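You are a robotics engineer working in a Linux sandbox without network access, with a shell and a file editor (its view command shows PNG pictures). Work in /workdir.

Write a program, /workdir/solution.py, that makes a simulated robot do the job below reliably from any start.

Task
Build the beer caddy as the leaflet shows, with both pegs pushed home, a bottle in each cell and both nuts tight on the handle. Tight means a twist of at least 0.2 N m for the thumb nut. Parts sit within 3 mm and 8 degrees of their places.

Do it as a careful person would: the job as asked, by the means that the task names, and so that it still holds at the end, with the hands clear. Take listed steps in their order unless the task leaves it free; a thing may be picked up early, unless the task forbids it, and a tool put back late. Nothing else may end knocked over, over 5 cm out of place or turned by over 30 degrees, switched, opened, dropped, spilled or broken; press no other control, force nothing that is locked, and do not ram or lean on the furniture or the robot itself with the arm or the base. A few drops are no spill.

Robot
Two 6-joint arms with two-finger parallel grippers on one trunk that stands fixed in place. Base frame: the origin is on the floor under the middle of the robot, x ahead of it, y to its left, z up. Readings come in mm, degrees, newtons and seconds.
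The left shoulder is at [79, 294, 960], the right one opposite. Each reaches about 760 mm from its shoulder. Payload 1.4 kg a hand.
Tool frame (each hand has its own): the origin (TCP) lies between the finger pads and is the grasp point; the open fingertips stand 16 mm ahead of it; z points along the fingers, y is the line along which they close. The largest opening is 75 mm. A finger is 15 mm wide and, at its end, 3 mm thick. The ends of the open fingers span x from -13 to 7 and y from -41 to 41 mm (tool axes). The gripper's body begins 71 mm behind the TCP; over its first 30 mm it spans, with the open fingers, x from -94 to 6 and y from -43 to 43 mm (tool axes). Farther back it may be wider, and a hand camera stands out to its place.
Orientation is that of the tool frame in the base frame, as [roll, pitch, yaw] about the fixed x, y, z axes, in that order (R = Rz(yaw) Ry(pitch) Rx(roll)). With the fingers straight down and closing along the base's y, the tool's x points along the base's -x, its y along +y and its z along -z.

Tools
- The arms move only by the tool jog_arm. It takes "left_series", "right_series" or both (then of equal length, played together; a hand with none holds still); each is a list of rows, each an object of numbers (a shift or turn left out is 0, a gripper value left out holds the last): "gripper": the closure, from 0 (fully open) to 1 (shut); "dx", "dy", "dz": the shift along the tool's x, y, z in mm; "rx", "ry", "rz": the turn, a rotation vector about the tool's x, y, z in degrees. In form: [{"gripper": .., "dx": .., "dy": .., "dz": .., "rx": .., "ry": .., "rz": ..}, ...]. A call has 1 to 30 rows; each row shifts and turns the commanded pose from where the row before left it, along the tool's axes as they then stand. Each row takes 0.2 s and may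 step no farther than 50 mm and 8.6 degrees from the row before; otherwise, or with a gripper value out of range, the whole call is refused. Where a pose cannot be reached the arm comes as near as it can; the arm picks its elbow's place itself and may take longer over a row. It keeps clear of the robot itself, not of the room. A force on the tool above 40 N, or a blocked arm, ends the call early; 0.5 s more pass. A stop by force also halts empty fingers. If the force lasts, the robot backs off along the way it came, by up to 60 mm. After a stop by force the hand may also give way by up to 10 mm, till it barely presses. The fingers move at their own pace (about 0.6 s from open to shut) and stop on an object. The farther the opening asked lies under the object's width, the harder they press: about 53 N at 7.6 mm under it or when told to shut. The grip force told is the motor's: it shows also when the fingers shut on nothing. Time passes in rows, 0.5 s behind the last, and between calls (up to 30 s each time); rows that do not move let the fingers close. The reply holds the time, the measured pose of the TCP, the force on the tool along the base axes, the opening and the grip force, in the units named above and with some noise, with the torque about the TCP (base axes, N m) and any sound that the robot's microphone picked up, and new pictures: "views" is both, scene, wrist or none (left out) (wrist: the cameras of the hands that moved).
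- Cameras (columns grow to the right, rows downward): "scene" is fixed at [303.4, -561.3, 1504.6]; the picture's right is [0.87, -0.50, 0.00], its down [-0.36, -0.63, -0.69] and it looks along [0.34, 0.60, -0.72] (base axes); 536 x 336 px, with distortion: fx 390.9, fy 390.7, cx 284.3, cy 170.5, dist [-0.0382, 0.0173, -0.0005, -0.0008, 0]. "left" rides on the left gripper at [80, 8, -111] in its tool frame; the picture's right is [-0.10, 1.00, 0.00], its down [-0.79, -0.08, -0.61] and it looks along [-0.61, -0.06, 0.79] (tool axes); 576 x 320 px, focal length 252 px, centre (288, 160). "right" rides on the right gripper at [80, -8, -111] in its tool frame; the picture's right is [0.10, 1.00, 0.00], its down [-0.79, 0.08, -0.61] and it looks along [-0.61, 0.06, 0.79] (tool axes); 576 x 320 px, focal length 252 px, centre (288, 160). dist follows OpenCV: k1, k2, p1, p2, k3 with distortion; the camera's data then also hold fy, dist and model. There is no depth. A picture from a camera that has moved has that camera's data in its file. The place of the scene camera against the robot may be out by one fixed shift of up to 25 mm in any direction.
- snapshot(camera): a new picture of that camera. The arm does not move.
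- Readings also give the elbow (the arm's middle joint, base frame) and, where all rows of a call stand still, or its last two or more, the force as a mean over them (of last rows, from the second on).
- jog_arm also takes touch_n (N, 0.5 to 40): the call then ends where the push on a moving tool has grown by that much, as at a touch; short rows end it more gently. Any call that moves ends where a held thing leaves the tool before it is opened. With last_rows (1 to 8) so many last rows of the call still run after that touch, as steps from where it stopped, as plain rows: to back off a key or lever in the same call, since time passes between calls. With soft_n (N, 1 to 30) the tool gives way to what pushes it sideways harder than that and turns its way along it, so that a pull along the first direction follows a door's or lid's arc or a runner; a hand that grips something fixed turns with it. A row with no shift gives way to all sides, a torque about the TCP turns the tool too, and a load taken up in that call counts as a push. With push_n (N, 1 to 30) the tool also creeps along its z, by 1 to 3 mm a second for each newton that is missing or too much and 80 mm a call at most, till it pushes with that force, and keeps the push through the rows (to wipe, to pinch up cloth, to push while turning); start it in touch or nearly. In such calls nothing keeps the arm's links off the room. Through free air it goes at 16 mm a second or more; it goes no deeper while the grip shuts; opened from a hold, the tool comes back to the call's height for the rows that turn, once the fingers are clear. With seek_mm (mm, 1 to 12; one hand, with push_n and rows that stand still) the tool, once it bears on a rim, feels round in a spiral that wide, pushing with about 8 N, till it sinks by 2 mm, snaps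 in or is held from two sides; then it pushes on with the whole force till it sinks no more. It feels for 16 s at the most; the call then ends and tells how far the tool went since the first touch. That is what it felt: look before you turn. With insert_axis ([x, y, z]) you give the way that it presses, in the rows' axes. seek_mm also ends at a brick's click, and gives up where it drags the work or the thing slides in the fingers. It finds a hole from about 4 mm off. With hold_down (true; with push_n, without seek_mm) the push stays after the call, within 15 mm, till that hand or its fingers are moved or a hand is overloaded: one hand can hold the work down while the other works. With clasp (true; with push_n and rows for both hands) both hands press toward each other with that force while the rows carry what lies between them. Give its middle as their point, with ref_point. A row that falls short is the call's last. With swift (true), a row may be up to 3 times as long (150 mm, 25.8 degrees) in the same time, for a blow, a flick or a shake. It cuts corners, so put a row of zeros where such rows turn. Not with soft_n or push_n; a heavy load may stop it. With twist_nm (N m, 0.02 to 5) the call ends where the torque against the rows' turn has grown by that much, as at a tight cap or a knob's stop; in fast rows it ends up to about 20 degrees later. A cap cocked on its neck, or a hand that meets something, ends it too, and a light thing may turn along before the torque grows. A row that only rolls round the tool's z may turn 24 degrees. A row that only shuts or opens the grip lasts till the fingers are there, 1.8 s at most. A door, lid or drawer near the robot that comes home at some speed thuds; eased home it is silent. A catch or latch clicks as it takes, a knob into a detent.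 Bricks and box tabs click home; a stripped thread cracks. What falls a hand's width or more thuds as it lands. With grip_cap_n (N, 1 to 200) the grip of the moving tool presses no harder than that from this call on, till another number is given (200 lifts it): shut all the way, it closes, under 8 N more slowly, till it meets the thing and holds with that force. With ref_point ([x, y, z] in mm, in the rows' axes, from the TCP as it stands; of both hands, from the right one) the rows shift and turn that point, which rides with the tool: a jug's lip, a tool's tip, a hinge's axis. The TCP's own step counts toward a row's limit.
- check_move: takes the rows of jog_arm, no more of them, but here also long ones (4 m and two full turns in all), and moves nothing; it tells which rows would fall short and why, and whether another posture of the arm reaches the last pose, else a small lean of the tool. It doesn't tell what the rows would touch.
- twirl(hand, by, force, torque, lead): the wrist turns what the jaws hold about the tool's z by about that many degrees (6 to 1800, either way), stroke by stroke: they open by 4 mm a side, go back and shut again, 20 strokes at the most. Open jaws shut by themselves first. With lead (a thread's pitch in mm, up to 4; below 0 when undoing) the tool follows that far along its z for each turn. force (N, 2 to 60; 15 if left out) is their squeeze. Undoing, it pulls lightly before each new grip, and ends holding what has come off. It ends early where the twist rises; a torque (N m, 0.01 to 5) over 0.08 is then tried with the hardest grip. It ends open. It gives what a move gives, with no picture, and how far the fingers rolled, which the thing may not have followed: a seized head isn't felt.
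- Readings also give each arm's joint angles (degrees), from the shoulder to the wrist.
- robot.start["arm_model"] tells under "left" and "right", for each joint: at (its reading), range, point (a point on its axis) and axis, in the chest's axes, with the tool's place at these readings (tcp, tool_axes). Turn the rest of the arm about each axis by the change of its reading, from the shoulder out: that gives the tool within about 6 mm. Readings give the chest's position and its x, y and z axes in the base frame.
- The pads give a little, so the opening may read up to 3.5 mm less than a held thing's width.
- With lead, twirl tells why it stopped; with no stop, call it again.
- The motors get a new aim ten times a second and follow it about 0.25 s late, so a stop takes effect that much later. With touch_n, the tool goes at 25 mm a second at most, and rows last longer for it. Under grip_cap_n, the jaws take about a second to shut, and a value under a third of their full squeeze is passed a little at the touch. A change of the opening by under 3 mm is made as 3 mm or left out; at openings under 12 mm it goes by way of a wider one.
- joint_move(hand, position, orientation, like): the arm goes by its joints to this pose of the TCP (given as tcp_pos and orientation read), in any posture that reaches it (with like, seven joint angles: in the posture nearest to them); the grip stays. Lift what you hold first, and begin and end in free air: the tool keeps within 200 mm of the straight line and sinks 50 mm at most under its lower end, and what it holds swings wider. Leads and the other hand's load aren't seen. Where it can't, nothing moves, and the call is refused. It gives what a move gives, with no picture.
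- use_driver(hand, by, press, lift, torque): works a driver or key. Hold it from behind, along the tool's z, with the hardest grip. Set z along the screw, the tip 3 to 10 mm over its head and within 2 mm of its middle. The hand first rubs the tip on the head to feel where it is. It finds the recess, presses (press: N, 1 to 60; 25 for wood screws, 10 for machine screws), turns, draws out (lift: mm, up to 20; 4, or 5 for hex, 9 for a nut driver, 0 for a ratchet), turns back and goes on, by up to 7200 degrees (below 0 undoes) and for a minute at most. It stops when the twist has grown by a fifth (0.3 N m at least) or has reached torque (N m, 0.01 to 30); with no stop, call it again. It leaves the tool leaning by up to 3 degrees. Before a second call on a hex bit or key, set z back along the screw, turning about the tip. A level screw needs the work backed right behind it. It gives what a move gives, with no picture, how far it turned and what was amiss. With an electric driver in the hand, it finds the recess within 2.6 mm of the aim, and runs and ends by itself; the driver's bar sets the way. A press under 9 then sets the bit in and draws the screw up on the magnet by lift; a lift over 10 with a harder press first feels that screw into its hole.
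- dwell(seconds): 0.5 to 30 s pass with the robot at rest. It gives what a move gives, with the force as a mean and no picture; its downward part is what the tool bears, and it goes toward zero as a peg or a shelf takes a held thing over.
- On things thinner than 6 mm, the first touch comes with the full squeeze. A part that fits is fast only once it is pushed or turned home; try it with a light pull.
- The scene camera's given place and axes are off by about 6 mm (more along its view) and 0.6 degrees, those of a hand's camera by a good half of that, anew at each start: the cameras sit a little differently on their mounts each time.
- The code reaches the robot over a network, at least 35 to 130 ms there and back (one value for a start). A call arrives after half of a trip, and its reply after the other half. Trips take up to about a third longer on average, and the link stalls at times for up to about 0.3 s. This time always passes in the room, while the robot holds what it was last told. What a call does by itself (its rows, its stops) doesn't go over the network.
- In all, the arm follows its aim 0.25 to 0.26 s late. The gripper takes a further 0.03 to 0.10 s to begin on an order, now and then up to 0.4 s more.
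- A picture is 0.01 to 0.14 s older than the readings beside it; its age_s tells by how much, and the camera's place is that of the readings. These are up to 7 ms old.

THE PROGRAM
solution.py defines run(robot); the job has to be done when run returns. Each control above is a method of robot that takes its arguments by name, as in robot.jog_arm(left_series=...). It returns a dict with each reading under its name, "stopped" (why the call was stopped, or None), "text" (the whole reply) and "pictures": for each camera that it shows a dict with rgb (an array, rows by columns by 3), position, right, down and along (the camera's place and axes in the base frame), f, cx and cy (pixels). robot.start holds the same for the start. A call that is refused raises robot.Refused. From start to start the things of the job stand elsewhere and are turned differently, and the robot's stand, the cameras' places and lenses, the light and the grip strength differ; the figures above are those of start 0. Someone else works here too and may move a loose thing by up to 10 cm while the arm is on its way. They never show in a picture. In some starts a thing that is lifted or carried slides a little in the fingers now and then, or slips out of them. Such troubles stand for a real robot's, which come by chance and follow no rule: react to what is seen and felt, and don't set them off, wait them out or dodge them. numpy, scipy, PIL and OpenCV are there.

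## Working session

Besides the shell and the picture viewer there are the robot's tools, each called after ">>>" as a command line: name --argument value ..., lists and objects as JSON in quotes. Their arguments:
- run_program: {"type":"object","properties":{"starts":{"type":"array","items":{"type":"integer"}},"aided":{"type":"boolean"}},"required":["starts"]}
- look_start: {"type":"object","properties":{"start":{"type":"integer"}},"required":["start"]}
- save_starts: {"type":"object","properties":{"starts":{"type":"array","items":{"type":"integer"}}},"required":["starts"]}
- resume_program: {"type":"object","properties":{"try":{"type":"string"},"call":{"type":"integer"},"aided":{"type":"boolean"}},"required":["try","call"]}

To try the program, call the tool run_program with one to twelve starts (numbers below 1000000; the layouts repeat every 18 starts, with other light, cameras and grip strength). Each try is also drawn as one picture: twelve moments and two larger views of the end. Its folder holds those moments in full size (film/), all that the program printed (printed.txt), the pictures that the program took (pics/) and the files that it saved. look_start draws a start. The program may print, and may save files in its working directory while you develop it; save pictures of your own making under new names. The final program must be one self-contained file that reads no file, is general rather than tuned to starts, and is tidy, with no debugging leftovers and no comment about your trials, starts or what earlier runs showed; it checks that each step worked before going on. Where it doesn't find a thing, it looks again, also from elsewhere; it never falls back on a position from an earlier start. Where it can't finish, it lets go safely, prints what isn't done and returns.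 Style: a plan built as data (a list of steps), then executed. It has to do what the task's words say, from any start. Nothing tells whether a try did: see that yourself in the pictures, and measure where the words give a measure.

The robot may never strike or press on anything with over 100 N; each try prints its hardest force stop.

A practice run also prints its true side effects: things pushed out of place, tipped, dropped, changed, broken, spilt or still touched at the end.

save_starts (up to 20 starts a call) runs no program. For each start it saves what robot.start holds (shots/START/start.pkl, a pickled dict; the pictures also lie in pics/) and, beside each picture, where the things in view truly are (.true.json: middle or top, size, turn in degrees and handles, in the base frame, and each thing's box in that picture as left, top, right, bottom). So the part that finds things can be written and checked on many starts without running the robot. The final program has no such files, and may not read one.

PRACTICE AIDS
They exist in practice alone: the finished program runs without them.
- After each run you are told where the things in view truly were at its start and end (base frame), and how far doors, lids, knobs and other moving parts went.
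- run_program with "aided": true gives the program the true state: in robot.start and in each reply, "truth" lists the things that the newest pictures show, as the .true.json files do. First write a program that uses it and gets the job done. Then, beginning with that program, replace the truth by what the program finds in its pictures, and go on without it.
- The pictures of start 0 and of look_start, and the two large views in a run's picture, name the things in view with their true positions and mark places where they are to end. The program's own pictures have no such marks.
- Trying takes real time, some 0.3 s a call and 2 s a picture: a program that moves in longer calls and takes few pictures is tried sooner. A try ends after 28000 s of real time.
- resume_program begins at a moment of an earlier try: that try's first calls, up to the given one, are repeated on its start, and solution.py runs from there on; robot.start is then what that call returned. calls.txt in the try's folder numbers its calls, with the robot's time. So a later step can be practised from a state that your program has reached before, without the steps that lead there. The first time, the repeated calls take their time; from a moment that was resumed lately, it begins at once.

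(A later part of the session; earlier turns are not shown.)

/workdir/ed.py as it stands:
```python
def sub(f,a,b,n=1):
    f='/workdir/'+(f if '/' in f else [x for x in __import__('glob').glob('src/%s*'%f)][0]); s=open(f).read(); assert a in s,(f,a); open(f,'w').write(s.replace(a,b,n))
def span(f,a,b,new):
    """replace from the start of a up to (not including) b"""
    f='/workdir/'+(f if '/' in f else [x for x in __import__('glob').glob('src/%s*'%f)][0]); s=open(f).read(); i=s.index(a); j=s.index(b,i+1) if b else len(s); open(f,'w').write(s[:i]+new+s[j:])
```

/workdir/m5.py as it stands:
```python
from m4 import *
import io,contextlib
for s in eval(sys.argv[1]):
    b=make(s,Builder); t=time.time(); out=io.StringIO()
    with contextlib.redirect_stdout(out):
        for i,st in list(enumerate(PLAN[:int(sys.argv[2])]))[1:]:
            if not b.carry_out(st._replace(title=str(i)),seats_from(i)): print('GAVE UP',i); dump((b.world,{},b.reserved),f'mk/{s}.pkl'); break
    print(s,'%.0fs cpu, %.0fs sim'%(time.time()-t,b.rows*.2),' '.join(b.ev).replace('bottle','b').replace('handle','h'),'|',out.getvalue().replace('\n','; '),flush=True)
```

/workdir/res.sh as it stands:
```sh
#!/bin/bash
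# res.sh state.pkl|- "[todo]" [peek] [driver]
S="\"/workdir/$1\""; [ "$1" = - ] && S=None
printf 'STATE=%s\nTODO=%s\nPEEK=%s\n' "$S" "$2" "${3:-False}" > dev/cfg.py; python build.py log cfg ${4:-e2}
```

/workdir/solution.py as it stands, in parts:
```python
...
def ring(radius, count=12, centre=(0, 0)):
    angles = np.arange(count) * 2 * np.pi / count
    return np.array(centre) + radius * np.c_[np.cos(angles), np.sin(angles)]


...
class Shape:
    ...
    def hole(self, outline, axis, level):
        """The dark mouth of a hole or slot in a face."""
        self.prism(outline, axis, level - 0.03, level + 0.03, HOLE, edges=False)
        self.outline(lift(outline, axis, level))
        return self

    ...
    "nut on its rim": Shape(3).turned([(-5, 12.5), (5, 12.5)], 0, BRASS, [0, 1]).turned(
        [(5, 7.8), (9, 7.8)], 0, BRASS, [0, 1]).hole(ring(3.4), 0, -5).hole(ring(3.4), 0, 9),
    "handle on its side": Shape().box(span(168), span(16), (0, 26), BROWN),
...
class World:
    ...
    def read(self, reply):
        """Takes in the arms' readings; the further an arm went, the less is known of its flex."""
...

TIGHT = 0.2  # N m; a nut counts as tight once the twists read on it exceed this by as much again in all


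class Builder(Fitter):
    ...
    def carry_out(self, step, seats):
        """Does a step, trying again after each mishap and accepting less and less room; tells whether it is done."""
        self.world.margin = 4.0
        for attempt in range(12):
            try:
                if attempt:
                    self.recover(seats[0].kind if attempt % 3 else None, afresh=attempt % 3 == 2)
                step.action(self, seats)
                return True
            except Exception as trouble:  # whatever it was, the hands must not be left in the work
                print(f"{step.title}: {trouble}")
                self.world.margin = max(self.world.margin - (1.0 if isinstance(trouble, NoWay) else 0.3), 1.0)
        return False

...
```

View /workdir/v/a.png

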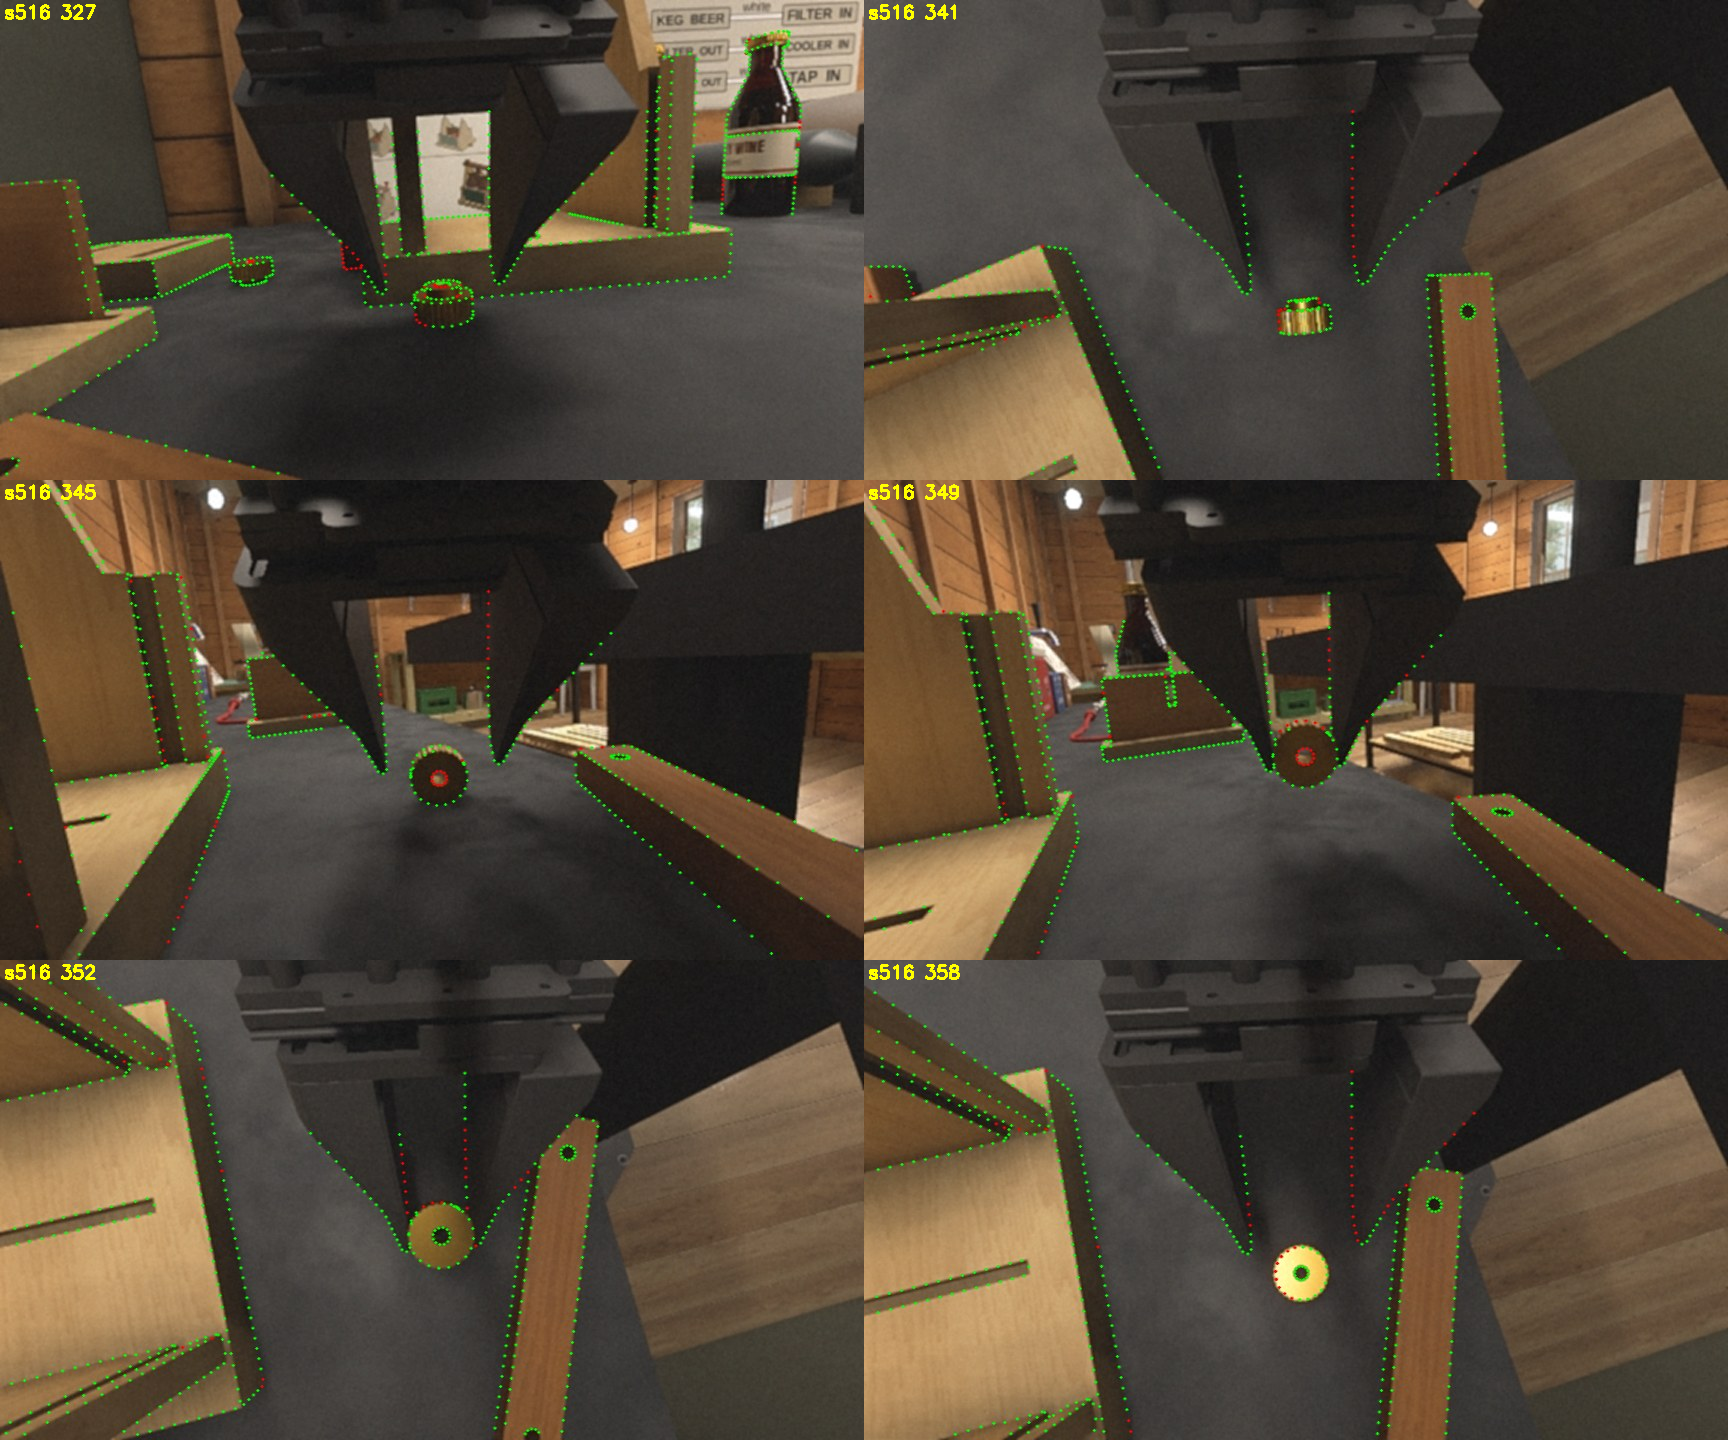

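```bash
cd /workdir && for d in runs/048_start* runs/043_start*; do echo $d $(grep -h "^real" $d/printed.txt) $(stat -c %y $d/log.txt | cut -c12-19) $(wc -l < $d/calls.txt); done; cat build.py
```

```text
runs/048_start49 real 2332 cpu 174 08:38:16 1231
runs/048_start50 real 2442 cpu 189 08:40:00 1257
runs/048_start51 real 3280 cpu 521 08:53:20 1468
runs/048_start516 real 7306 cpu 320 10:00:29 3002
runs/048_start52 real 2285 cpu 163 08:37:58 1239
runs/048_start523 real 2375 cpu 182 08:38:16 1305
runs/048_start528 real 3927 cpu 306 09:05:15 1785
runs/048_start53 real 2453 cpu 182 08:40:45 1286
runs/048_start54 real 2226 cpu 167 08:36:22 1221
runs/048_start56 real 2359 cpu 184 08:39:12 1260
runs/048_start63 real 853 cpu 87 08:13:37 397
runs/048_start64 real 2236 cpu 172 08:35:57 1211
runs/043_start37 real 2434 cpu 207 07:12:40 1372
runs/043_start45 real 1924 cpu 322 07:04:14 783
runs/043_start46 real 445 cpu 70 06:39:59 246
runs/043_start47 real 2246 cpu 165 07:09:35 1251
runs/043_start48 real 2423 cpu 203 07:12:53 1364
runs/043_start60 real 2934 cpu 234 07:21:03 1550
import glob,sys
src=''.join(open(f).read() for f in sorted(glob.glob('/workdir/src/p*.py')))
open('/workdir/core.py','w').write(src)
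if len(sys.argv)>1:
    if sys.argv[1]=='final': open('/workdir/solution.py','w').write(''.join(l for l in src.splitlines(True) if not l.strip().startswith('log(')))
    else: open('/workdir/solution.py','w').write(src+'\n\n'+''.join(open('/workdir/dev/'+a+'.py').read()+'\n' for a in sys.argv[1:]))
```

```bash
cd /workdir && cat > e89.py <<'E'
from ed import *
sub('p2','''[0, 1]).hole(ring(3.4), 0, -5).hole(ring(3.4), 0, 9),''','''[0, 1]),''')
sub('pb','''        self.world.margin = 4.0
        for attempt in range(12):
            try:''','''        self.world.margin, deadline = 4.0, self.arms.reply["time"] + PATIENCE
        for attempt in itertools.takewhile(lambda _: self.arms.reply["time"] < deadline, range(12)):
            try:''')
sub('pb','''as much again in all
''','''as much again in all
PATIENCE = 700  # s after which a step that keeps failing is not tried again
''')
E
python e89.py && python build.py && (OMP_NUM_THREADS=1 timeout 200 python m5.py "[3]" 30) && ./res.sh - "range(len(PLAN))" && python -c "import ast;ast.parse(open('solution.py').read())"
```

```text
3 99s cpu, 1048s sim l:floor @480,51,83 l:end l:end r:peg r:b l:b r:peg l:peg l:peg l:h l:end @387,3,121 l:slat l:slat r:notched l:forked r:b r:b r:peg l:peg l:b r:b l:b r:b l:h r:nut r:nut | 
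```

>>> run_program --starts '[55,57,58,59,61,62,65,66,67,68,78,81]'

```text
start 55: the program ran to its end; ended at 2207 s after 1429 calls; force stops 0; side effects: none; picture: runs/051_start55/film.png
truly, at the start (base frame, mm): caddy floor middle [647.0, 84.0, 752.0], turned -75.0 degrees; end board middle [645.0, 372.0, 862.0], turned -90.0 degrees; locking peg middle [511.0, -90.0, 749.0], turned -111.0 degrees; side slat middle [410.0, 320.0, 780.0], turned -90.0 degrees; end board middle [645.0, 308.0, 862.0], turned 90.0 degrees; locking peg middle [449.0, 14.0, 749.0], turned -89.0 degrees; side slat middle [462.0, 320.0, 780.0], turned -90.0 degrees; notched divider middle [465.0, -205.0, 780.0], turned 0.0 degrees; forked divider middle [514.0, 320.0, 776.0], turned -90.0 degrees; handle bar middle [501.0, 106.0, 748.0], turned -89.0 degrees; stubby bottle middle [689.0, -102.0, 824.0], turned -46.0 degrees; stubby bottle middle [594.0, -101.0, 824.0], turned 37.0 degrees; stubby bottle middle [405.0, -110.0, 824.0], turned 89.0 degrees; stubby bottle middle [600.0, -209.0, 824.0], turned -105.0 degrees; thumb nut middle [447.0, 204.0, 747.0], turned -86.0 degrees; thumb nut middle [371.0, 63.0, 747.0], turned -31.0 degrees
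truly, at the end (base frame, mm): caddy floor middle [439.0, 84.0, 752.0], turned -66.0 degrees; end board middle [412.0, 144.0, 862.0], turned -66.0 degrees; locking peg middle [474.0, 7.0, 754.0], turned 18.0 degrees; side slat middle [380.0, 58.0, 800.0], turned 114.0 degrees; end board middle [466.0, 24.0, 862.0], turned 114.0 degrees; locking peg middle [404.0, 161.0, 754.0], turned -59.0 degrees; notched divider middle [439.0, 84.0, 792.0], turned 24.0 degrees; handle bar middle [439.0, 85.0, 957.0], turned -66.0 degrees; stubby bottle middle [398.0, 101.0, 848.0], turned -19.0 degrees; stubby bottle middle [453.0, 126.0, 848.0], turned 16.0 degrees; stubby bottle middle [481.0, 68.0, 848.0], turned 64.0 degrees; stubby bottle middle [424.0, 42.0, 848.0], turned -143.0 degrees; thumb nut middle [466.0, 24.0, 972.0], turned -107.0 degrees; thumb nut middle [412.0, 144.0, 972.0], turned -54.0 degrees; white hose middle [435.0, -396.0, 744.0]; hose plug middle [407.0, -527.0, 748.0], turned 3.0 degrees
1: the handle has been moved
1: the handle is not where it was
4: there is no place to which the peg can be moved
real 3241 cpu 236

start 57: the program ran to its end; ended at 1963 s after 1237 calls; force stops 0; side effects: none; picture: runs/051_start57/film.png
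truly, at the start (base frame, mm): caddy floor middle [495.0, 50.0, 752.0], turned -156.0 degrees; end board middle [545.0, 322.0, 862.0], turned -90.0 degrees; locking peg middle [430.0, -194.0, 749.0], turned -113.0 degrees; side slat middle [310.0, 270.0, 780.0], turned -90.0 degrees; end board middle [545.0, 258.0, 862.0], turned 90.0 degrees; locking peg middle [408.0, -114.0, 749.0], turned -86.0 degrees; side slat middle [362.0, 270.0, 780.0], turned -90.0 degrees; notched divider middle [365.0, -255.0, 780.0], turned 0.0 degrees; forked divider middle [414.0, 270.0, 776.0], turned -90.0 degrees; handle bar middle [337.0, 79.0, 748.0], turned -88.0 degrees; stubby bottle middle [607.0, -161.0, 824.0], turned 74.0 degrees; stubby bottle middle [580.0, -282.0, 824.0], turned 100.0 degrees; stubby bottle middle [516.0, -113.0, 824.0], turned -138.0 degrees; stubby bottle middle [499.0, -202.0, 824.0], turned 94.0 degrees; thumb nut middle [315.0, -149.0, 747.0], turned 165.0 degrees; thumb nut middle [317.0, -312.0, 747.0], turned 44.0 degrees
truly, at the end (base frame, mm): caddy floor middle [394.0, 17.0, 752.0], turned -61.0 degrees; end board middle [362.0, 75.0, 862.0], turned -61.0 degrees; locking peg middle [434.0, -57.0, 754.0], turned -110.0 degrees; side slat middle [450.0, 47.0, 800.0], turned -61.0 degrees; end board middle [425.0, -41.0, 862.0], turned 119.0 degrees; locking peg middle [353.0, 91.0, 754.0], turned 21.0 degrees; side slat middle [337.0, -14.0, 800.0], turned -61.0 degrees; notched divider middle [393.0, 17.0, 792.0], turned 28.0 degrees; handle bar middle [393.0, 17.0, 957.0], turned -62.0 degrees; stubby bottle middle [407.0, 59.0, 848.0], turned 146.0 degrees; stubby bottle middle [380.0, -27.0, 848.0], turned 81.0 degrees; stubby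 bottle middle [349.0, 29.0, 848.0], turned -101.0 degrees; stubby bottle middle [437.0, 5.0, 848.0], turned 75.0 degrees; thumb nut middle [425.0, -41.0, 972.0], turned 96.0 degrees; thumb nut middle [362.0, 75.0, 972.0], turned 1.0 degrees; white hose middle [335.0, -446.0, 744.0]
real 2997 cpu 186

start 58: the program ran to its end; ended at 2081 s after 1279 calls; force stops 0; side effects: none; picture: runs/051_start58/film.png
truly, at the start (base frame, mm): caddy floor middle [449.0, 117.0, 752.0], turned -98.0 degrees; end board middle [545.0, 372.0, 862.0], turned -90.0 degrees; locking peg middle [299.0, 26.0, 749.0], turned -123.0 degrees; side slat middle [310.0, 320.0, 780.0], turned -90.0 degrees; end board middle [545.0, 308.0, 862.0], turned 90.0 degrees; locking peg middle [309.0, -75.0, 749.0], turned -93.0 degrees; side slat middle [362.0, 320.0, 780.0], turned -90.0 degrees; notched divider middle [365.0, -205.0, 780.0], turned 0.0 degrees; forked divider middle [414.0, 320.0, 776.0], turned -90.0 degrees; handle bar middle [271.0, -219.0, 748.0], turned -89.0 degrees; stubby bottle middle [621.0, 115.0, 824.0], turned 10.0 degrees; stubby bottle middle [621.0, -67.0, 824.0], turned -50.0 degrees; stubby bottle middle [515.0, -244.0, 824.0], turned 151.0 degrees; stubby bottle middle [502.0, -56.0, 824.0], turned 178.0 degrees; thumb nut middle [440.0, -155.0, 747.0], turned 151.0 degrees; thumb nut middle [420.0, -19.0, 747.0], turned -131.0 degrees
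truly, at the end (base frame, mm): caddy floor middle [370.0, 38.0, 752.0], turned -60.0 degrees; end board middle [337.0, 95.0, 862.0], turned -60.0 degrees; locking peg middle [328.0, 112.0, 754.0], turned 115.0 degrees; side slat middle [314.0, 6.0, 800.0], turned 120.0 degrees; end board middle [402.0, -18.0, 862.0], turned 120.0 degrees; locking peg middle [412.0, -34.0, 754.0], turned 168.0 degrees; side slat middle [425.0, 70.0, 800.0], turned 120.0 degrees; handle bar middle [370.0, 39.0, 957.0], turned -60.0 degrees; stubby bottle middle [356.0, -3.0, 848.0], turned -5.0 degrees; stubby bottle middle [326.0, 48.0, 848.0], turned 10.0 degrees; stubby bottle middle [413.0, 26.0, 848.0], turned 125.0 degrees; stubby bottle middle [381.0, 80.0, 848.0], turned -133.0 degrees; thumb nut middle [402.0, -18.0, 972.0], turned 143.0 degrees; thumb nut middle [337.0, 95.0, 972.0], turned -153.0 degrees; white hose middle [335.0, -396.0, 744.0]; red hose middle [440.0, -396.0, 744.0]
19: the nut is not where it was
real 3136 cpu 181

start 59: the program ran to its end; ended at 2177 s after 1375 calls; force stops 0; side effects: none; picture: runs/051_start59/film.png
truly, at the start (base frame, mm): caddy floor middle [493.0, 26.0, 752.0], turned 6.0 degrees; end board middle [495.0, 322.0, 862.0], turned -90.0 degrees; locking peg middle [361.0, -168.0, 749.0], turned -93.0 degrees; side slat middle [260.0, 270.0, 780.0], turned -90.0 degrees; end board middle [495.0, 258.0, 862.0], turned 90.0 degrees; locking peg middle [302.0, -178.0, 749.0], turned -65.0 degrees; side slat middle [312.0, 270.0, 780.0], turned -90.0 degrees; notched divider middle [315.0, -255.0, 780.0], turned 0.0 degrees; forked divider middle [364.0, 270.0, 776.0], turned -90.0 degrees; handle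 bar middle [326.0, 17.0, 748.0], turned -70.0 degrees; stubby bottle middle [552.0, -110.0, 824.0], turned 85.0 degrees; stubby bottle middle [550.0, -218.0, 824.0], turned -106.0 degrees; stubby bottle middle [448.0, -114.0, 824.0], turned 88.0 degrees; stubby bottle middle [438.0, -200.0, 824.0], turned 61.0 degrees; thumb nut middle [462.0, 192.0, 747.0], turned 103.0 degrees; thumb nut middle [239.0, 45.0, 747.0], turned -110.0 degrees
truly, at the end (base frame, mm): caddy floor middle [383.0, 16.0, 752.0], turned 123.0 degrees; end board middle [347.0, 71.0, 863.0], turned -57.0 degrees; locking peg middle [338.0, 86.0, 754.0], turned 45.0 degrees; side slat middle [329.0, -19.0, 800.0], turned -57.0 degrees; end board middle [419.0, -39.0, 862.0], turned 123.0 degrees; locking peg middle [430.0, -56.0, 754.0], turned -148.0 degrees; side slat middle [437.0, 51.0, 800.0], turned -57.0 degrees; notched divider middle [383.0, 15.0, 792.0], turned 33.0 degrees; forked divider middle [382.0, 15.0, 796.0], turned -57.0 degrees; handle bar middle [383.0, 16.0, 957.0], turned -56.0 degrees; stubby bottle middle [339.0, 22.0, 848.0], turned 131.0 degrees; stubby bottle middle [424.0, 6.0, 848.0], turned -148.0 degrees; stubby bottle middle [372.0, -27.0, 848.0], turned 57.0 degrees; stubby bottle middle [392.0, 59.0, 848.0], turned 87.0 degrees; thumb nut middle [347.0, 70.0, 972.0], turned 60.0 degrees; thumb nut middle [419.0, -39.0, 972.0], turned 162.0 degrees
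4: stopped in row 12 (left hand): the held thing left the tool
4: stopped in row 11 (right hand): the held thing left the tool
real 3186 cpu 198

start 61: the program ran to its end; ended at 2197 s after 1328 calls; force stops 0; side effects: none; picture: runs/051_start61/film.png
truly, at the start (base frame, mm): caddy floor middle [476.0, 120.0, 752.0], turned 83.0 degrees; end board middle [495.0, 422.0, 862.0], turned -90.0 degrees; locking peg middle [271.0, 57.0, 749.0], turned -103.0 degrees; side slat middle [260.0, 370.0, 780.0], turned -90.0 degrees; end board middle [495.0, 358.0, 862.0], turned 90.0 degrees; locking peg middle [268.0, -63.0, 749.0], turned -54.0 degrees; side slat middle [312.0, 370.0, 780.0], turned -90.0 degrees; notched divider middle [315.0, -155.0, 780.0], turned 0.0 degrees; forked divider middle [364.0, 370.0, 776.0], turned -90.0 degrees; handle bar middle [506.0, 282.0, 748.0], turned 18.0 degrees; stubby bottle middle [299.0, 180.0, 824.0], turned 9.0 degrees; stubby bottle middle [259.0, -205.0, 824.0], turned -94.0 degrees; stubby bottle middle [558.0, -161.0, 824.0], turned -78.0 degrees; stubby bottle middle [515.0, -43.0, 824.0], turned -9.0 degrees; thumb nut middle [351.0, 31.0, 747.0], turned -45.0 degrees; thumb nut middle [403.0, -19.0, 747.0], turned -4.0 degrees
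truly, at the end (base frame, mm): caddy floor middle [378.0, 98.0, 752.0], turned 122.0 degrees; end board middle [344.0, 154.0, 862.0], turned -58.0 degrees; locking peg middle [334.0, 171.0, 754.0], turned 38.0 degrees; side slat middle [324.0, 64.0, 800.0], turned 122.0 degrees; end board middle [413.0, 42.0, 862.0], turned 122.0 degrees; locking peg middle [423.0, 27.0, 754.0], turned 99.0 degrees; side slat middle [433.0, 132.0, 800.0], turned 122.0 degrees; notched divider middle [378.0, 98.0, 792.0], turned 32.0 degrees; handle bar middle [378.0, 99.0, 957.0], turned -59.0 degrees; stubby bottle middle [422.0, 89.0, 848.0], turned -5.0 degrees; stubby bottle middle [386.0, 142.0, 848.0], turned -44.0 degrees; stubby bottle middle [335.0, 109.0, 848.0], turned -28.0 degrees; stubby bottle middle [367.0, 56.0, 848.0], turned -18.0 degrees; thumb nut middle [344.0, 154.0, 972.0], turned 156.0 degrees; thumb nut middle [413.0, 42.0, 972.0], turned -45.0 degrees; red hose middle [390.0, -346.0, 744.0]
20: the arm can't take that pose from this posture
24: there is no place for the caddy that the arms can reach
real 3330 cpu 310

start 62: the program ran to its end; ended at 2140 s after 1341 calls; force stops 0; side effects: none; picture: runs/051_start62/film.png
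truly, at the start (base frame, mm): caddy floor middle [478.0, 12.0, 752.0], turned 89.0 degrees; end board middle [545.0, 272.0, 862.0], turned -90.0 degrees; locking peg middle [409.0, -142.0, 749.0], turned -85.0 degrees; side slat middle [310.0, 220.0, 780.0], turned -90.0 degrees; end board middle [545.0, 208.0, 862.0], turned 90.0 degrees; locking peg middle [368.0, -243.0, 749.0], turned -95.0 degrees; side slat middle [362.0, 220.0, 780.0], turned -90.0 degrees; notched divider middle [365.0, -305.0, 780.0], turned 0.0 degrees; forked divider middle [414.0, 220.0, 776.0], turned -90.0 degrees; handle bar middle [307.0, -163.0, 748.0], turned 106.0 degrees; stubby bottle middle [589.0, -200.0, 824.0], turned 139.0 degrees; stubby bottle middle [577.0, -313.0, 824.0], turned -108.0 degrees; stubby bottle middle [476.0, -210.0, 824.0], turned -9.0 degrees; stubby bottle middle [488.0, -339.0, 824.0], turned 170.0 degrees; thumb nut middle [623.0, -98.0, 747.0], turned 26.0 degrees; thumb nut middle [340.0, -352.0, 747.0], turned 17.0 degrees
truly, at the end (base frame, mm): caddy floor middle [378.0, -11.0, 752.0], turned 116.0 degrees; end board middle [349.0, 48.0, 862.0], turned -64.0 degrees; locking peg middle [341.0, 65.0, 754.0], turned 83.0 degrees; side slat middle [436.0, 18.0, 800.0], turned -64.0 degrees; end board middle [407.0, -70.0, 862.0], turned 116.0 degrees; locking peg middle [415.0, -86.0, 754.0], turned 107.0 degrees; side slat middle [320.0, -39.0, 800.0], turned -64.0 degrees; notched divider middle [378.0, -11.0, 792.0], turned 26.0 degrees; handle bar middle [377.0, -10.0, 957.0], turned 116.0 degrees; stubby bottle middle [421.0, -26.0, 848.0], turned 134.0 degrees; stubby bottle middle [393.0, 30.0, 848.0], turned -24.0 degrees; stubby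 bottle middle [362.0, -54.0, 848.0], turned -44.0 degrees; stubby bottle middle [335.0, 5.0, 848.0], turned -103.0 degrees; thumb nut middle [349.0, 48.0, 972.0], turned 34.0 degrees; thumb nut middle [407.0, -70.0, 972.0], turned 83.0 degrees; white hose middle [335.0, -496.0, 744.0]
15: stopped in row 6 (right hand): the held thing left the tool
17: the handle is not where it was
real 3221 cpu 184

start 65: the program ran to its end; ended at 2396 s after 1440 calls; force stops 0; side effects: none; picture: runs/051_start65/film.png
truly, at the start (base frame, mm): caddy floor middle [602.0, -29.0, 752.0], turned -108.0 degrees; end board middle [595.0, 322.0, 862.0], turned -90.0 degrees; locking peg middle [350.0, -71.0, 749.0], turned -84.0 degrees; side slat middle [360.0, 270.0, 780.0], turned -90.0 degrees; end board middle [595.0, 258.0, 862.0], turned 90.0 degrees; locking peg middle [410.0, -203.0, 749.0], turned -109.0 degrees; side slat middle [412.0, 270.0, 780.0], turned -90.0 degrees; notched divider middle [415.0, -255.0, 780.0], turned 0.0 degrees; forked divider middle [464.0, 270.0, 776.0], turned -90.0 degrees; handle bar middle [457.0, 146.0, 748.0], turned 175.0 degrees; stubby bottle middle [621.0, -197.0, 824.0], turned 109.0 degrees; stubby bottle middle [795.0, -269.0, 824.0], turned -3.0 degrees; stubby bottle middle [369.0, 20.0, 824.0], turned 155.0 degrees; stubby bottle middle [586.0, -294.0, 824.0], turned 169.0 degrees; thumb nut middle [355.0, -185.0, 747.0], turned 44.0 degrees; thumb nut middle [458.0, 25.0, 747.0], turned -24.0 degrees
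truly, at the end (base frame, mm): caddy floor middle [383.0, 15.0, 752.0], turned -64.0 degrees; end board middle [354.0, 74.0, 862.0], turned -65.0 degrees; locking peg middle [345.0, 91.0, 754.0], turned -160.0 degrees; side slat middle [325.0, -13.0, 800.0], turned -64.0 degrees; end board middle [411.0, -44.0, 862.0], turned 116.0 degrees; locking peg middle [419.0, -61.0, 754.0], turned 166.0 degrees; side slat middle [441.0, 43.0, 800.0], turned -64.0 degrees; notched divider middle [383.0, 15.0, 792.0], turned 26.0 degrees; handle bar middle [383.0, 16.0, 957.0], turned -64.0 degrees; stubby bottle middle [399.0, 58.0, 848.0], turned 178.0 degrees; stubby bottle middle [340.0, 27.0, 848.0], turned 80.0 degrees; stubby bottle middle [425.0, 2.0, 848.0], turned 136.0 degrees; stubby bottle middle [368.0, -27.0, 848.0], turned 147.0 degrees; thumb nut middle [411.0, -44.0, 972.0], turned 5.0 degrees; thumb nut middle [354.0, 74.0, 972.0], turned -63.0 degrees; white hose middle [385.0, -446.0, 744.0]
real 3468 cpu 191

start 66: the program ran to its end; ended at 1636 s after 782 calls; force stops 0; side effects: none; picture: runs/051_start66/film.png
truly, at the start (base frame, mm): caddy floor middle [576.0, 173.0, 752.0], turned 92.0 degrees; end board middle [545.0, 422.0, 862.0], turned -90.0 degrees; locking peg middle [455.0, 37.0, 749.0], turned -77.0 degrees; side slat middle [310.0, 370.0, 780.0], turned -90.0 degrees; end board middle [545.0, 358.0, 862.0], turned 90.0 degrees; locking peg middle [368.0, -100.0, 749.0], turned -121.0 degrees; side slat middle [362.0, 370.0, 780.0], turned -90.0 degrees; notched divider middle [365.0, -155.0, 780.0], turned 0.0 degrees; forked divider middle [414.0, 370.0, 776.0], turned -90.0 degrees; handle bar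 middle [296.0, 200.0, 748.0], turned -114.0 degrees; stubby bottle middle [406.0, 175.0, 824.0], turned 148.0 degrees; stubby bottle middle [560.0, -175.0, 824.0], turned 98.0 degrees; stubby bottle middle [384.0, -205.0, 824.0], turned 106.0 degrees; stubby bottle middle [537.0, -47.0, 824.0], turned -121.0 degrees; thumb nut middle [316.0, 2.0, 747.0], turned 7.0 degrees; thumb nut middle [406.0, 85.0, 747.0], turned 21.0 degrees
truly, at the end (base frame, mm): caddy floor middle [403.0, 80.0, 752.0], turned 117.0 degrees; end board middle [372.0, 142.0, 863.0], turned -63.0 degrees; locking peg middle [365.0, 156.0, 754.0], turned 34.0 degrees; side slat middle [461.0, 108.0, 800.0], turned 117.0 degrees; end board middle [434.0, 18.0, 863.0], turned 117.0 degrees; locking peg middle [441.0, 4.0, 754.0], turned -159.0 degrees; side slat middle [345.0, 51.0, 800.0], turned 117.0 degrees; notched divider middle [403.0, 80.0, 791.0], turned -19.0 degrees; forked divider middle [478.0, 250.0, 772.0], turned 170.0 degrees; handle bar middle [296.0, 200.0, 748.0], turned -114.0 degrees; stubby bottle middle [445.0, 510.0, 824.0], turned -168.0 degrees; stubby bottle middle [649.0, 305.0, 824.0], turned 144.0 degrees; stubby bottle middle [613.0, 147.0, 824.0], turned 149.0 degrees; stubby bottle middle [645.0, -122.0, 824.0], turned -123.0 degrees; thumb nut middle [316.0, 2.0, 747.0], turned 7.0 degrees; thumb nut middle [316.0, -72.0, 747.0], turned -4.0 degrees
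10: the forked divider does not go into its place
10: the forked divider does not go into its place
10: the forked divider does not go into its place
10: the notched divider is not seen at its place
10: not found: notched divider
GAVE UP at 10
real 2380 cpu 181

start 67: the program ran to its end; ended at 1949 s after 1234 calls; force stops 0; side effects: none; picture: runs/051_start67/film.png
truly, at the start (base frame, mm): caddy floor middle [561.0, 32.0, 752.0], turned 11.0 degrees; end board middle [545.0, 272.0, 862.0], turned -90.0 degrees; locking peg middle [348.0, -112.0, 749.0], turned -89.0 degrees; side slat middle [310.0, 220.0, 780.0], turned -90.0 degrees; end board middle [545.0, 208.0, 862.0], turned 90.0 degrees; locking peg middle [427.0, -180.0, 749.0], turned -75.0 degrees; side slat middle [362.0, 220.0, 780.0], turned -90.0 degrees; notched divider middle [365.0, -305.0, 780.0], turned 0.0 degrees; forked divider middle [414.0, 220.0, 776.0], turned -90.0 degrees; handle bar middle [353.0, 62.0, 748.0], turned -8.0 degrees; stubby bottle middle [605.0, -178.0, 824.0], turned 133.0 degrees; stubby bottle middle [719.0, -300.0, 824.0], turned 3.0 degrees; stubby bottle middle [518.0, -236.0, 824.0], turned -6.0 degrees; stubby bottle middle [400.0, -36.0, 824.0], turned -170.0 degrees; thumb nut middle [353.0, -353.0, 747.0], turned 119.0 degrees; thumb nut middle [479.0, -168.0, 747.0], turned -154.0 degrees
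truly, at the end (base frame, mm): caddy floor middle [348.0, -61.0, 752.0], turned 116.0 degrees; end board middle [319.0, -2.0, 862.0], turned -64.0 degrees; locking peg middle [311.0, 15.0, 754.0], turned -162.0 degrees; side slat middle [405.0, -33.0, 800.0], turned -64.0 degrees; end board middle [377.0, -121.0, 862.0], turned 116.0 degrees; locking peg middle [385.0, -137.0, 754.0], turned 131.0 degrees; side slat middle [290.0, -90.0, 800.0], turned -64.0 degrees; notched divider middle [348.0, -62.0, 792.0], turned 26.0 degrees; forked divider middle [348.0, -62.0, 796.0], turned -63.0 degrees; handle bar middle [348.0, -60.0, 957.0], turned -64.0 degrees; stubby bottle middle [364.0, -20.0, 848.0], turned -155.0 degrees; stubby bottle middle [307.0, -47.0, 848.0], turned 88.0 degrees; stubby bottle middle [334.0, -105.0, 848.0], turned -40.0 degrees; stubby bottle middle [390.0, -75.0, 848.0], turned 154.0 degrees; thumb nut middle [319.0, -2.0, 972.0], turned -171.0 degrees; thumb nut middle [377.0, -120.0, 972.0], turned -151.0 degrees
real 3018 cpu 179

start 68: the program ran to its end; ended at 2067 s after 1308 calls; force stops 0; side effects: none; picture: runs/051_start68/film.png
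truly, at the start (base frame, mm): caddy floor middle [536.0, 63.0, 752.0], turned -110.0 degrees; end board middle [545.0, 322.0, 862.0], turned -90.0 degrees; locking peg middle [476.0, -199.0, 749.0], turned -106.0 degrees; side slat middle [310.0, 270.0, 780.0], turned -90.0 degrees; end board middle [545.0, 258.0, 862.0], turned 90.0 degrees; locking peg middle [380.0, -136.0, 749.0], turned -92.0 degrees; side slat middle [362.0, 270.0, 780.0], turned -90.0 degrees; notched divider middle [365.0, -255.0, 780.0], turned 0.0 degrees; forked divider middle [414.0, 270.0, 776.0], turned -90.0 degrees; handle bar middle [343.0, 32.0, 748.0], turned 98.0 degrees; stubby bottle middle [586.0, -159.0, 824.0], turned -157.0 degrees; stubby bottle middle [298.0, -171.0, 824.0], turned 51.0 degrees; stubby bottle middle [426.0, -311.0, 824.0], turned -85.0 degrees; stubby bottle middle [685.0, -241.0, 824.0], turned -65.0 degrees; thumb nut middle [547.0, -281.0, 747.0], turned -154.0 degrees; thumb nut middle [502.0, -297.0, 747.0], turned 173.0 degrees
truly, at the end (base frame, mm): caddy floor middle [363.0, -11.0, 752.0], turned -63.0 degrees; end board middle [333.0, 48.0, 862.0], turned -63.0 degrees; locking peg middle [325.0, 64.0, 754.0], turned 128.0 degrees; side slat middle [420.0, 18.0, 800.0], turned -63.0 degrees; end board middle [392.0, -70.0, 862.0], turned 117.0 degrees; locking peg middle [401.0, -86.0, 754.0], turned 119.0 degrees; side slat middle [305.0, -40.0, 800.0], turned -63.0 degrees; notched divider middle [362.0, -12.0, 792.0], turned 27.0 degrees; handle bar middle [362.0, -11.0, 957.0], turned 116.0 degrees; stubby bottle middle [377.0, 29.0, 848.0], turned -72.0 degrees; stubby bottle middle [404.0, -27.0, 848.0], turned 23.0 degrees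; stubby bottle middle [349.0, -53.0, 848.0], turned -52.0 degrees; stubby bottle middle [320.0, 2.0, 848.0], turned 20.0 degrees; thumb nut middle [333.0, 48.0, 972.0], turned -48.0 degrees; thumb nut middle [392.0, -70.0, 972.0], turned 65.0 degrees; white hose middle [335.0, -446.0, 744.0]
real 3133 cpu 177

start 78: the program ran to its end; ended at 2236 s after 1364 calls; force stops 0; side effects: none; picture: runs/051_start78/film.png
truly, at the start (base frame, mm): caddy floor middle [599.0, -48.0, 752.0], turned -91.0 degrees; end board middle [645.0, 272.0, 862.0], turned -90.0 degrees; locking peg middle [546.0, -201.0, 749.0], turned -105.0 degrees; side slat middle [410.0, 220.0, 780.0], turned -90.0 degrees; end board middle [645.0, 208.0, 862.0], turned 90.0 degrees; locking peg middle [485.0, -221.0, 749.0], turned -67.0 degrees; side slat middle [462.0, 220.0, 780.0], turned -90.0 degrees; notched divider middle [465.0, -305.0, 780.0], turned 0.0 degrees; forked divider middle [514.0, 220.0, 776.0], turned -90.0 degrees; handle bar middle [471.0, 22.0, 748.0], turned 102.0 degrees; stubby bottle middle [710.0, -188.0, 824.0], turned 90.0 degrees; stubby bottle middle [736.0, -71.0, 824.0], turned 11.0 degrees; stubby bottle middle [627.0, -282.0, 824.0], turned 27.0 degrees; stubby bottle middle [405.0, -195.0, 824.0], turned 124.0 degrees; thumb nut middle [484.0, -396.0, 747.0], turned 67.0 degrees; thumb nut middle [446.0, -105.0, 747.0], turned 68.0 degrees
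truly, at the end (base frame, mm): caddy floor middle [430.0, 6.0, 752.0], turned -64.0 degrees; end board middle [400.0, 64.0, 862.0], turned -64.0 degrees; locking peg middle [392.0, 82.0, 754.0], turned 33.0 degrees; side slat middle [487.0, 34.0, 800.0], turned -63.0 degrees; end board middle [459.0, -53.0, 862.0], turned 116.0 degrees; locking peg middle [468.0, -69.0, 754.0], turned 97.0 degrees; side slat middle [372.0, -23.0, 800.0], turned -64.0 degrees; notched divider middle [430.0, 6.0, 792.0], turned 27.0 degrees; forked divider middle [430.0, 6.0, 796.0], turned -62.0 degrees; handle bar middle [430.0, 6.0, 957.0], turned 117.0 degrees; stubby bottle middle [415.0, -35.0, 848.0], turned 55.0 degrees; stubby bottle middle [387.0, 21.0, 848.0], turned 37.0 degrees; stubby bottle middle [445.0, 48.0, 848.0], turned 108.0 degrees; stubby bottle middle [473.0, -8.0, 848.0], turned 92.0 degrees; thumb nut middle [401.0, 64.0, 972.0], turned 79.0 degrees; thumb nut middle [459.0, -53.0, 972.0], turned 32.0 degrees
real 3254 cpu 206

start 81: the program ran to its end; ended at 2015 s after 1282 calls; force stops 0; side effects: none; picture: runs/051_start81/film.png
truly, at the start (base frame, mm): caddy floor middle [655.0, -10.0, 752.0], turned -113.0 degrees; end board middle [645.0, 322.0, 862.0], turned -90.0 degrees; locking peg middle [504.0, -74.0, 749.0], turned -61.0 degrees; side slat middle [410.0, 270.0, 780.0], turned -90.0 degrees; end board middle [645.0, 258.0, 862.0], turned 90.0 degrees; locking peg middle [532.0, -203.0, 749.0], turned -111.0 degrees; side slat middle [462.0, 270.0, 780.0], turned -90.0 degrees; notched divider middle [465.0, -255.0, 780.0], turned 0.0 degrees; forked divider middle [514.0, 270.0, 776.0], turned -90.0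 degrees; handle bar middle [507.0, 90.0, 748.0], turned 85.0 degrees; stubby bottle middle [618.0, -190.0, 824.0], turned -4.0 degrees; stubby bottle middle [777.0, -252.0, 824.0], turned 40.0 degrees; stubby bottle middle [375.0, -42.0, 824.0], turned 143.0 degrees; stubby bottle middle [663.0, -285.0, 824.0], turned -135.0 degrees; thumb nut middle [444.0, 112.0, 747.0], turned 65.0 degrees; thumb nut middle [373.0, -122.0, 747.0], turned -117.0 degrees
truly, at the end (base frame, mm): caddy floor middle [437.0, 45.0, 752.0], turned -63.0 degrees; end board middle [407.0, 104.0, 862.0], turned -63.0 degrees; locking peg middle [398.0, 122.0, 754.0], turned 34.0 degrees; end board middle [466.0, -14.0, 862.0], turned 117.0 degrees; locking peg middle [475.0, -30.0, 754.0], turned 116.0 degrees; side slat middle [379.0, 16.0, 800.0], turned -63.0 degrees; notched divider middle [437.0, 45.0, 792.0], turned 27.0 degrees; handle bar middle [436.0, 45.0, 957.0], turned 117.0 degrees; stubby bottle middle [422.0, 3.0, 848.0], turned -43.0 degrees; stubby bottle middle [395.0, 59.0, 848.0], turned 80.0 degrees; stubby bottle middle [480.0, 33.0, 848.0], turned 99.0 degrees; stubby bottle middle [452.0, 86.0, 848.0], turned -44.0 degrees; thumb nut middle [407.0, 103.0, 972.0], turned 28.0 degrees; thumb nut middle [466.0, -14.0, 972.0], turned -167.0 degrees; white hose middle [435.0, -446.0, 744.0]; hose plug middle [407.0, -577.0, 748.0], turned 3.0 degrees
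1: the fingers shut to 0.0 mm instead of holding the floor
real 3031 cpu 191
```

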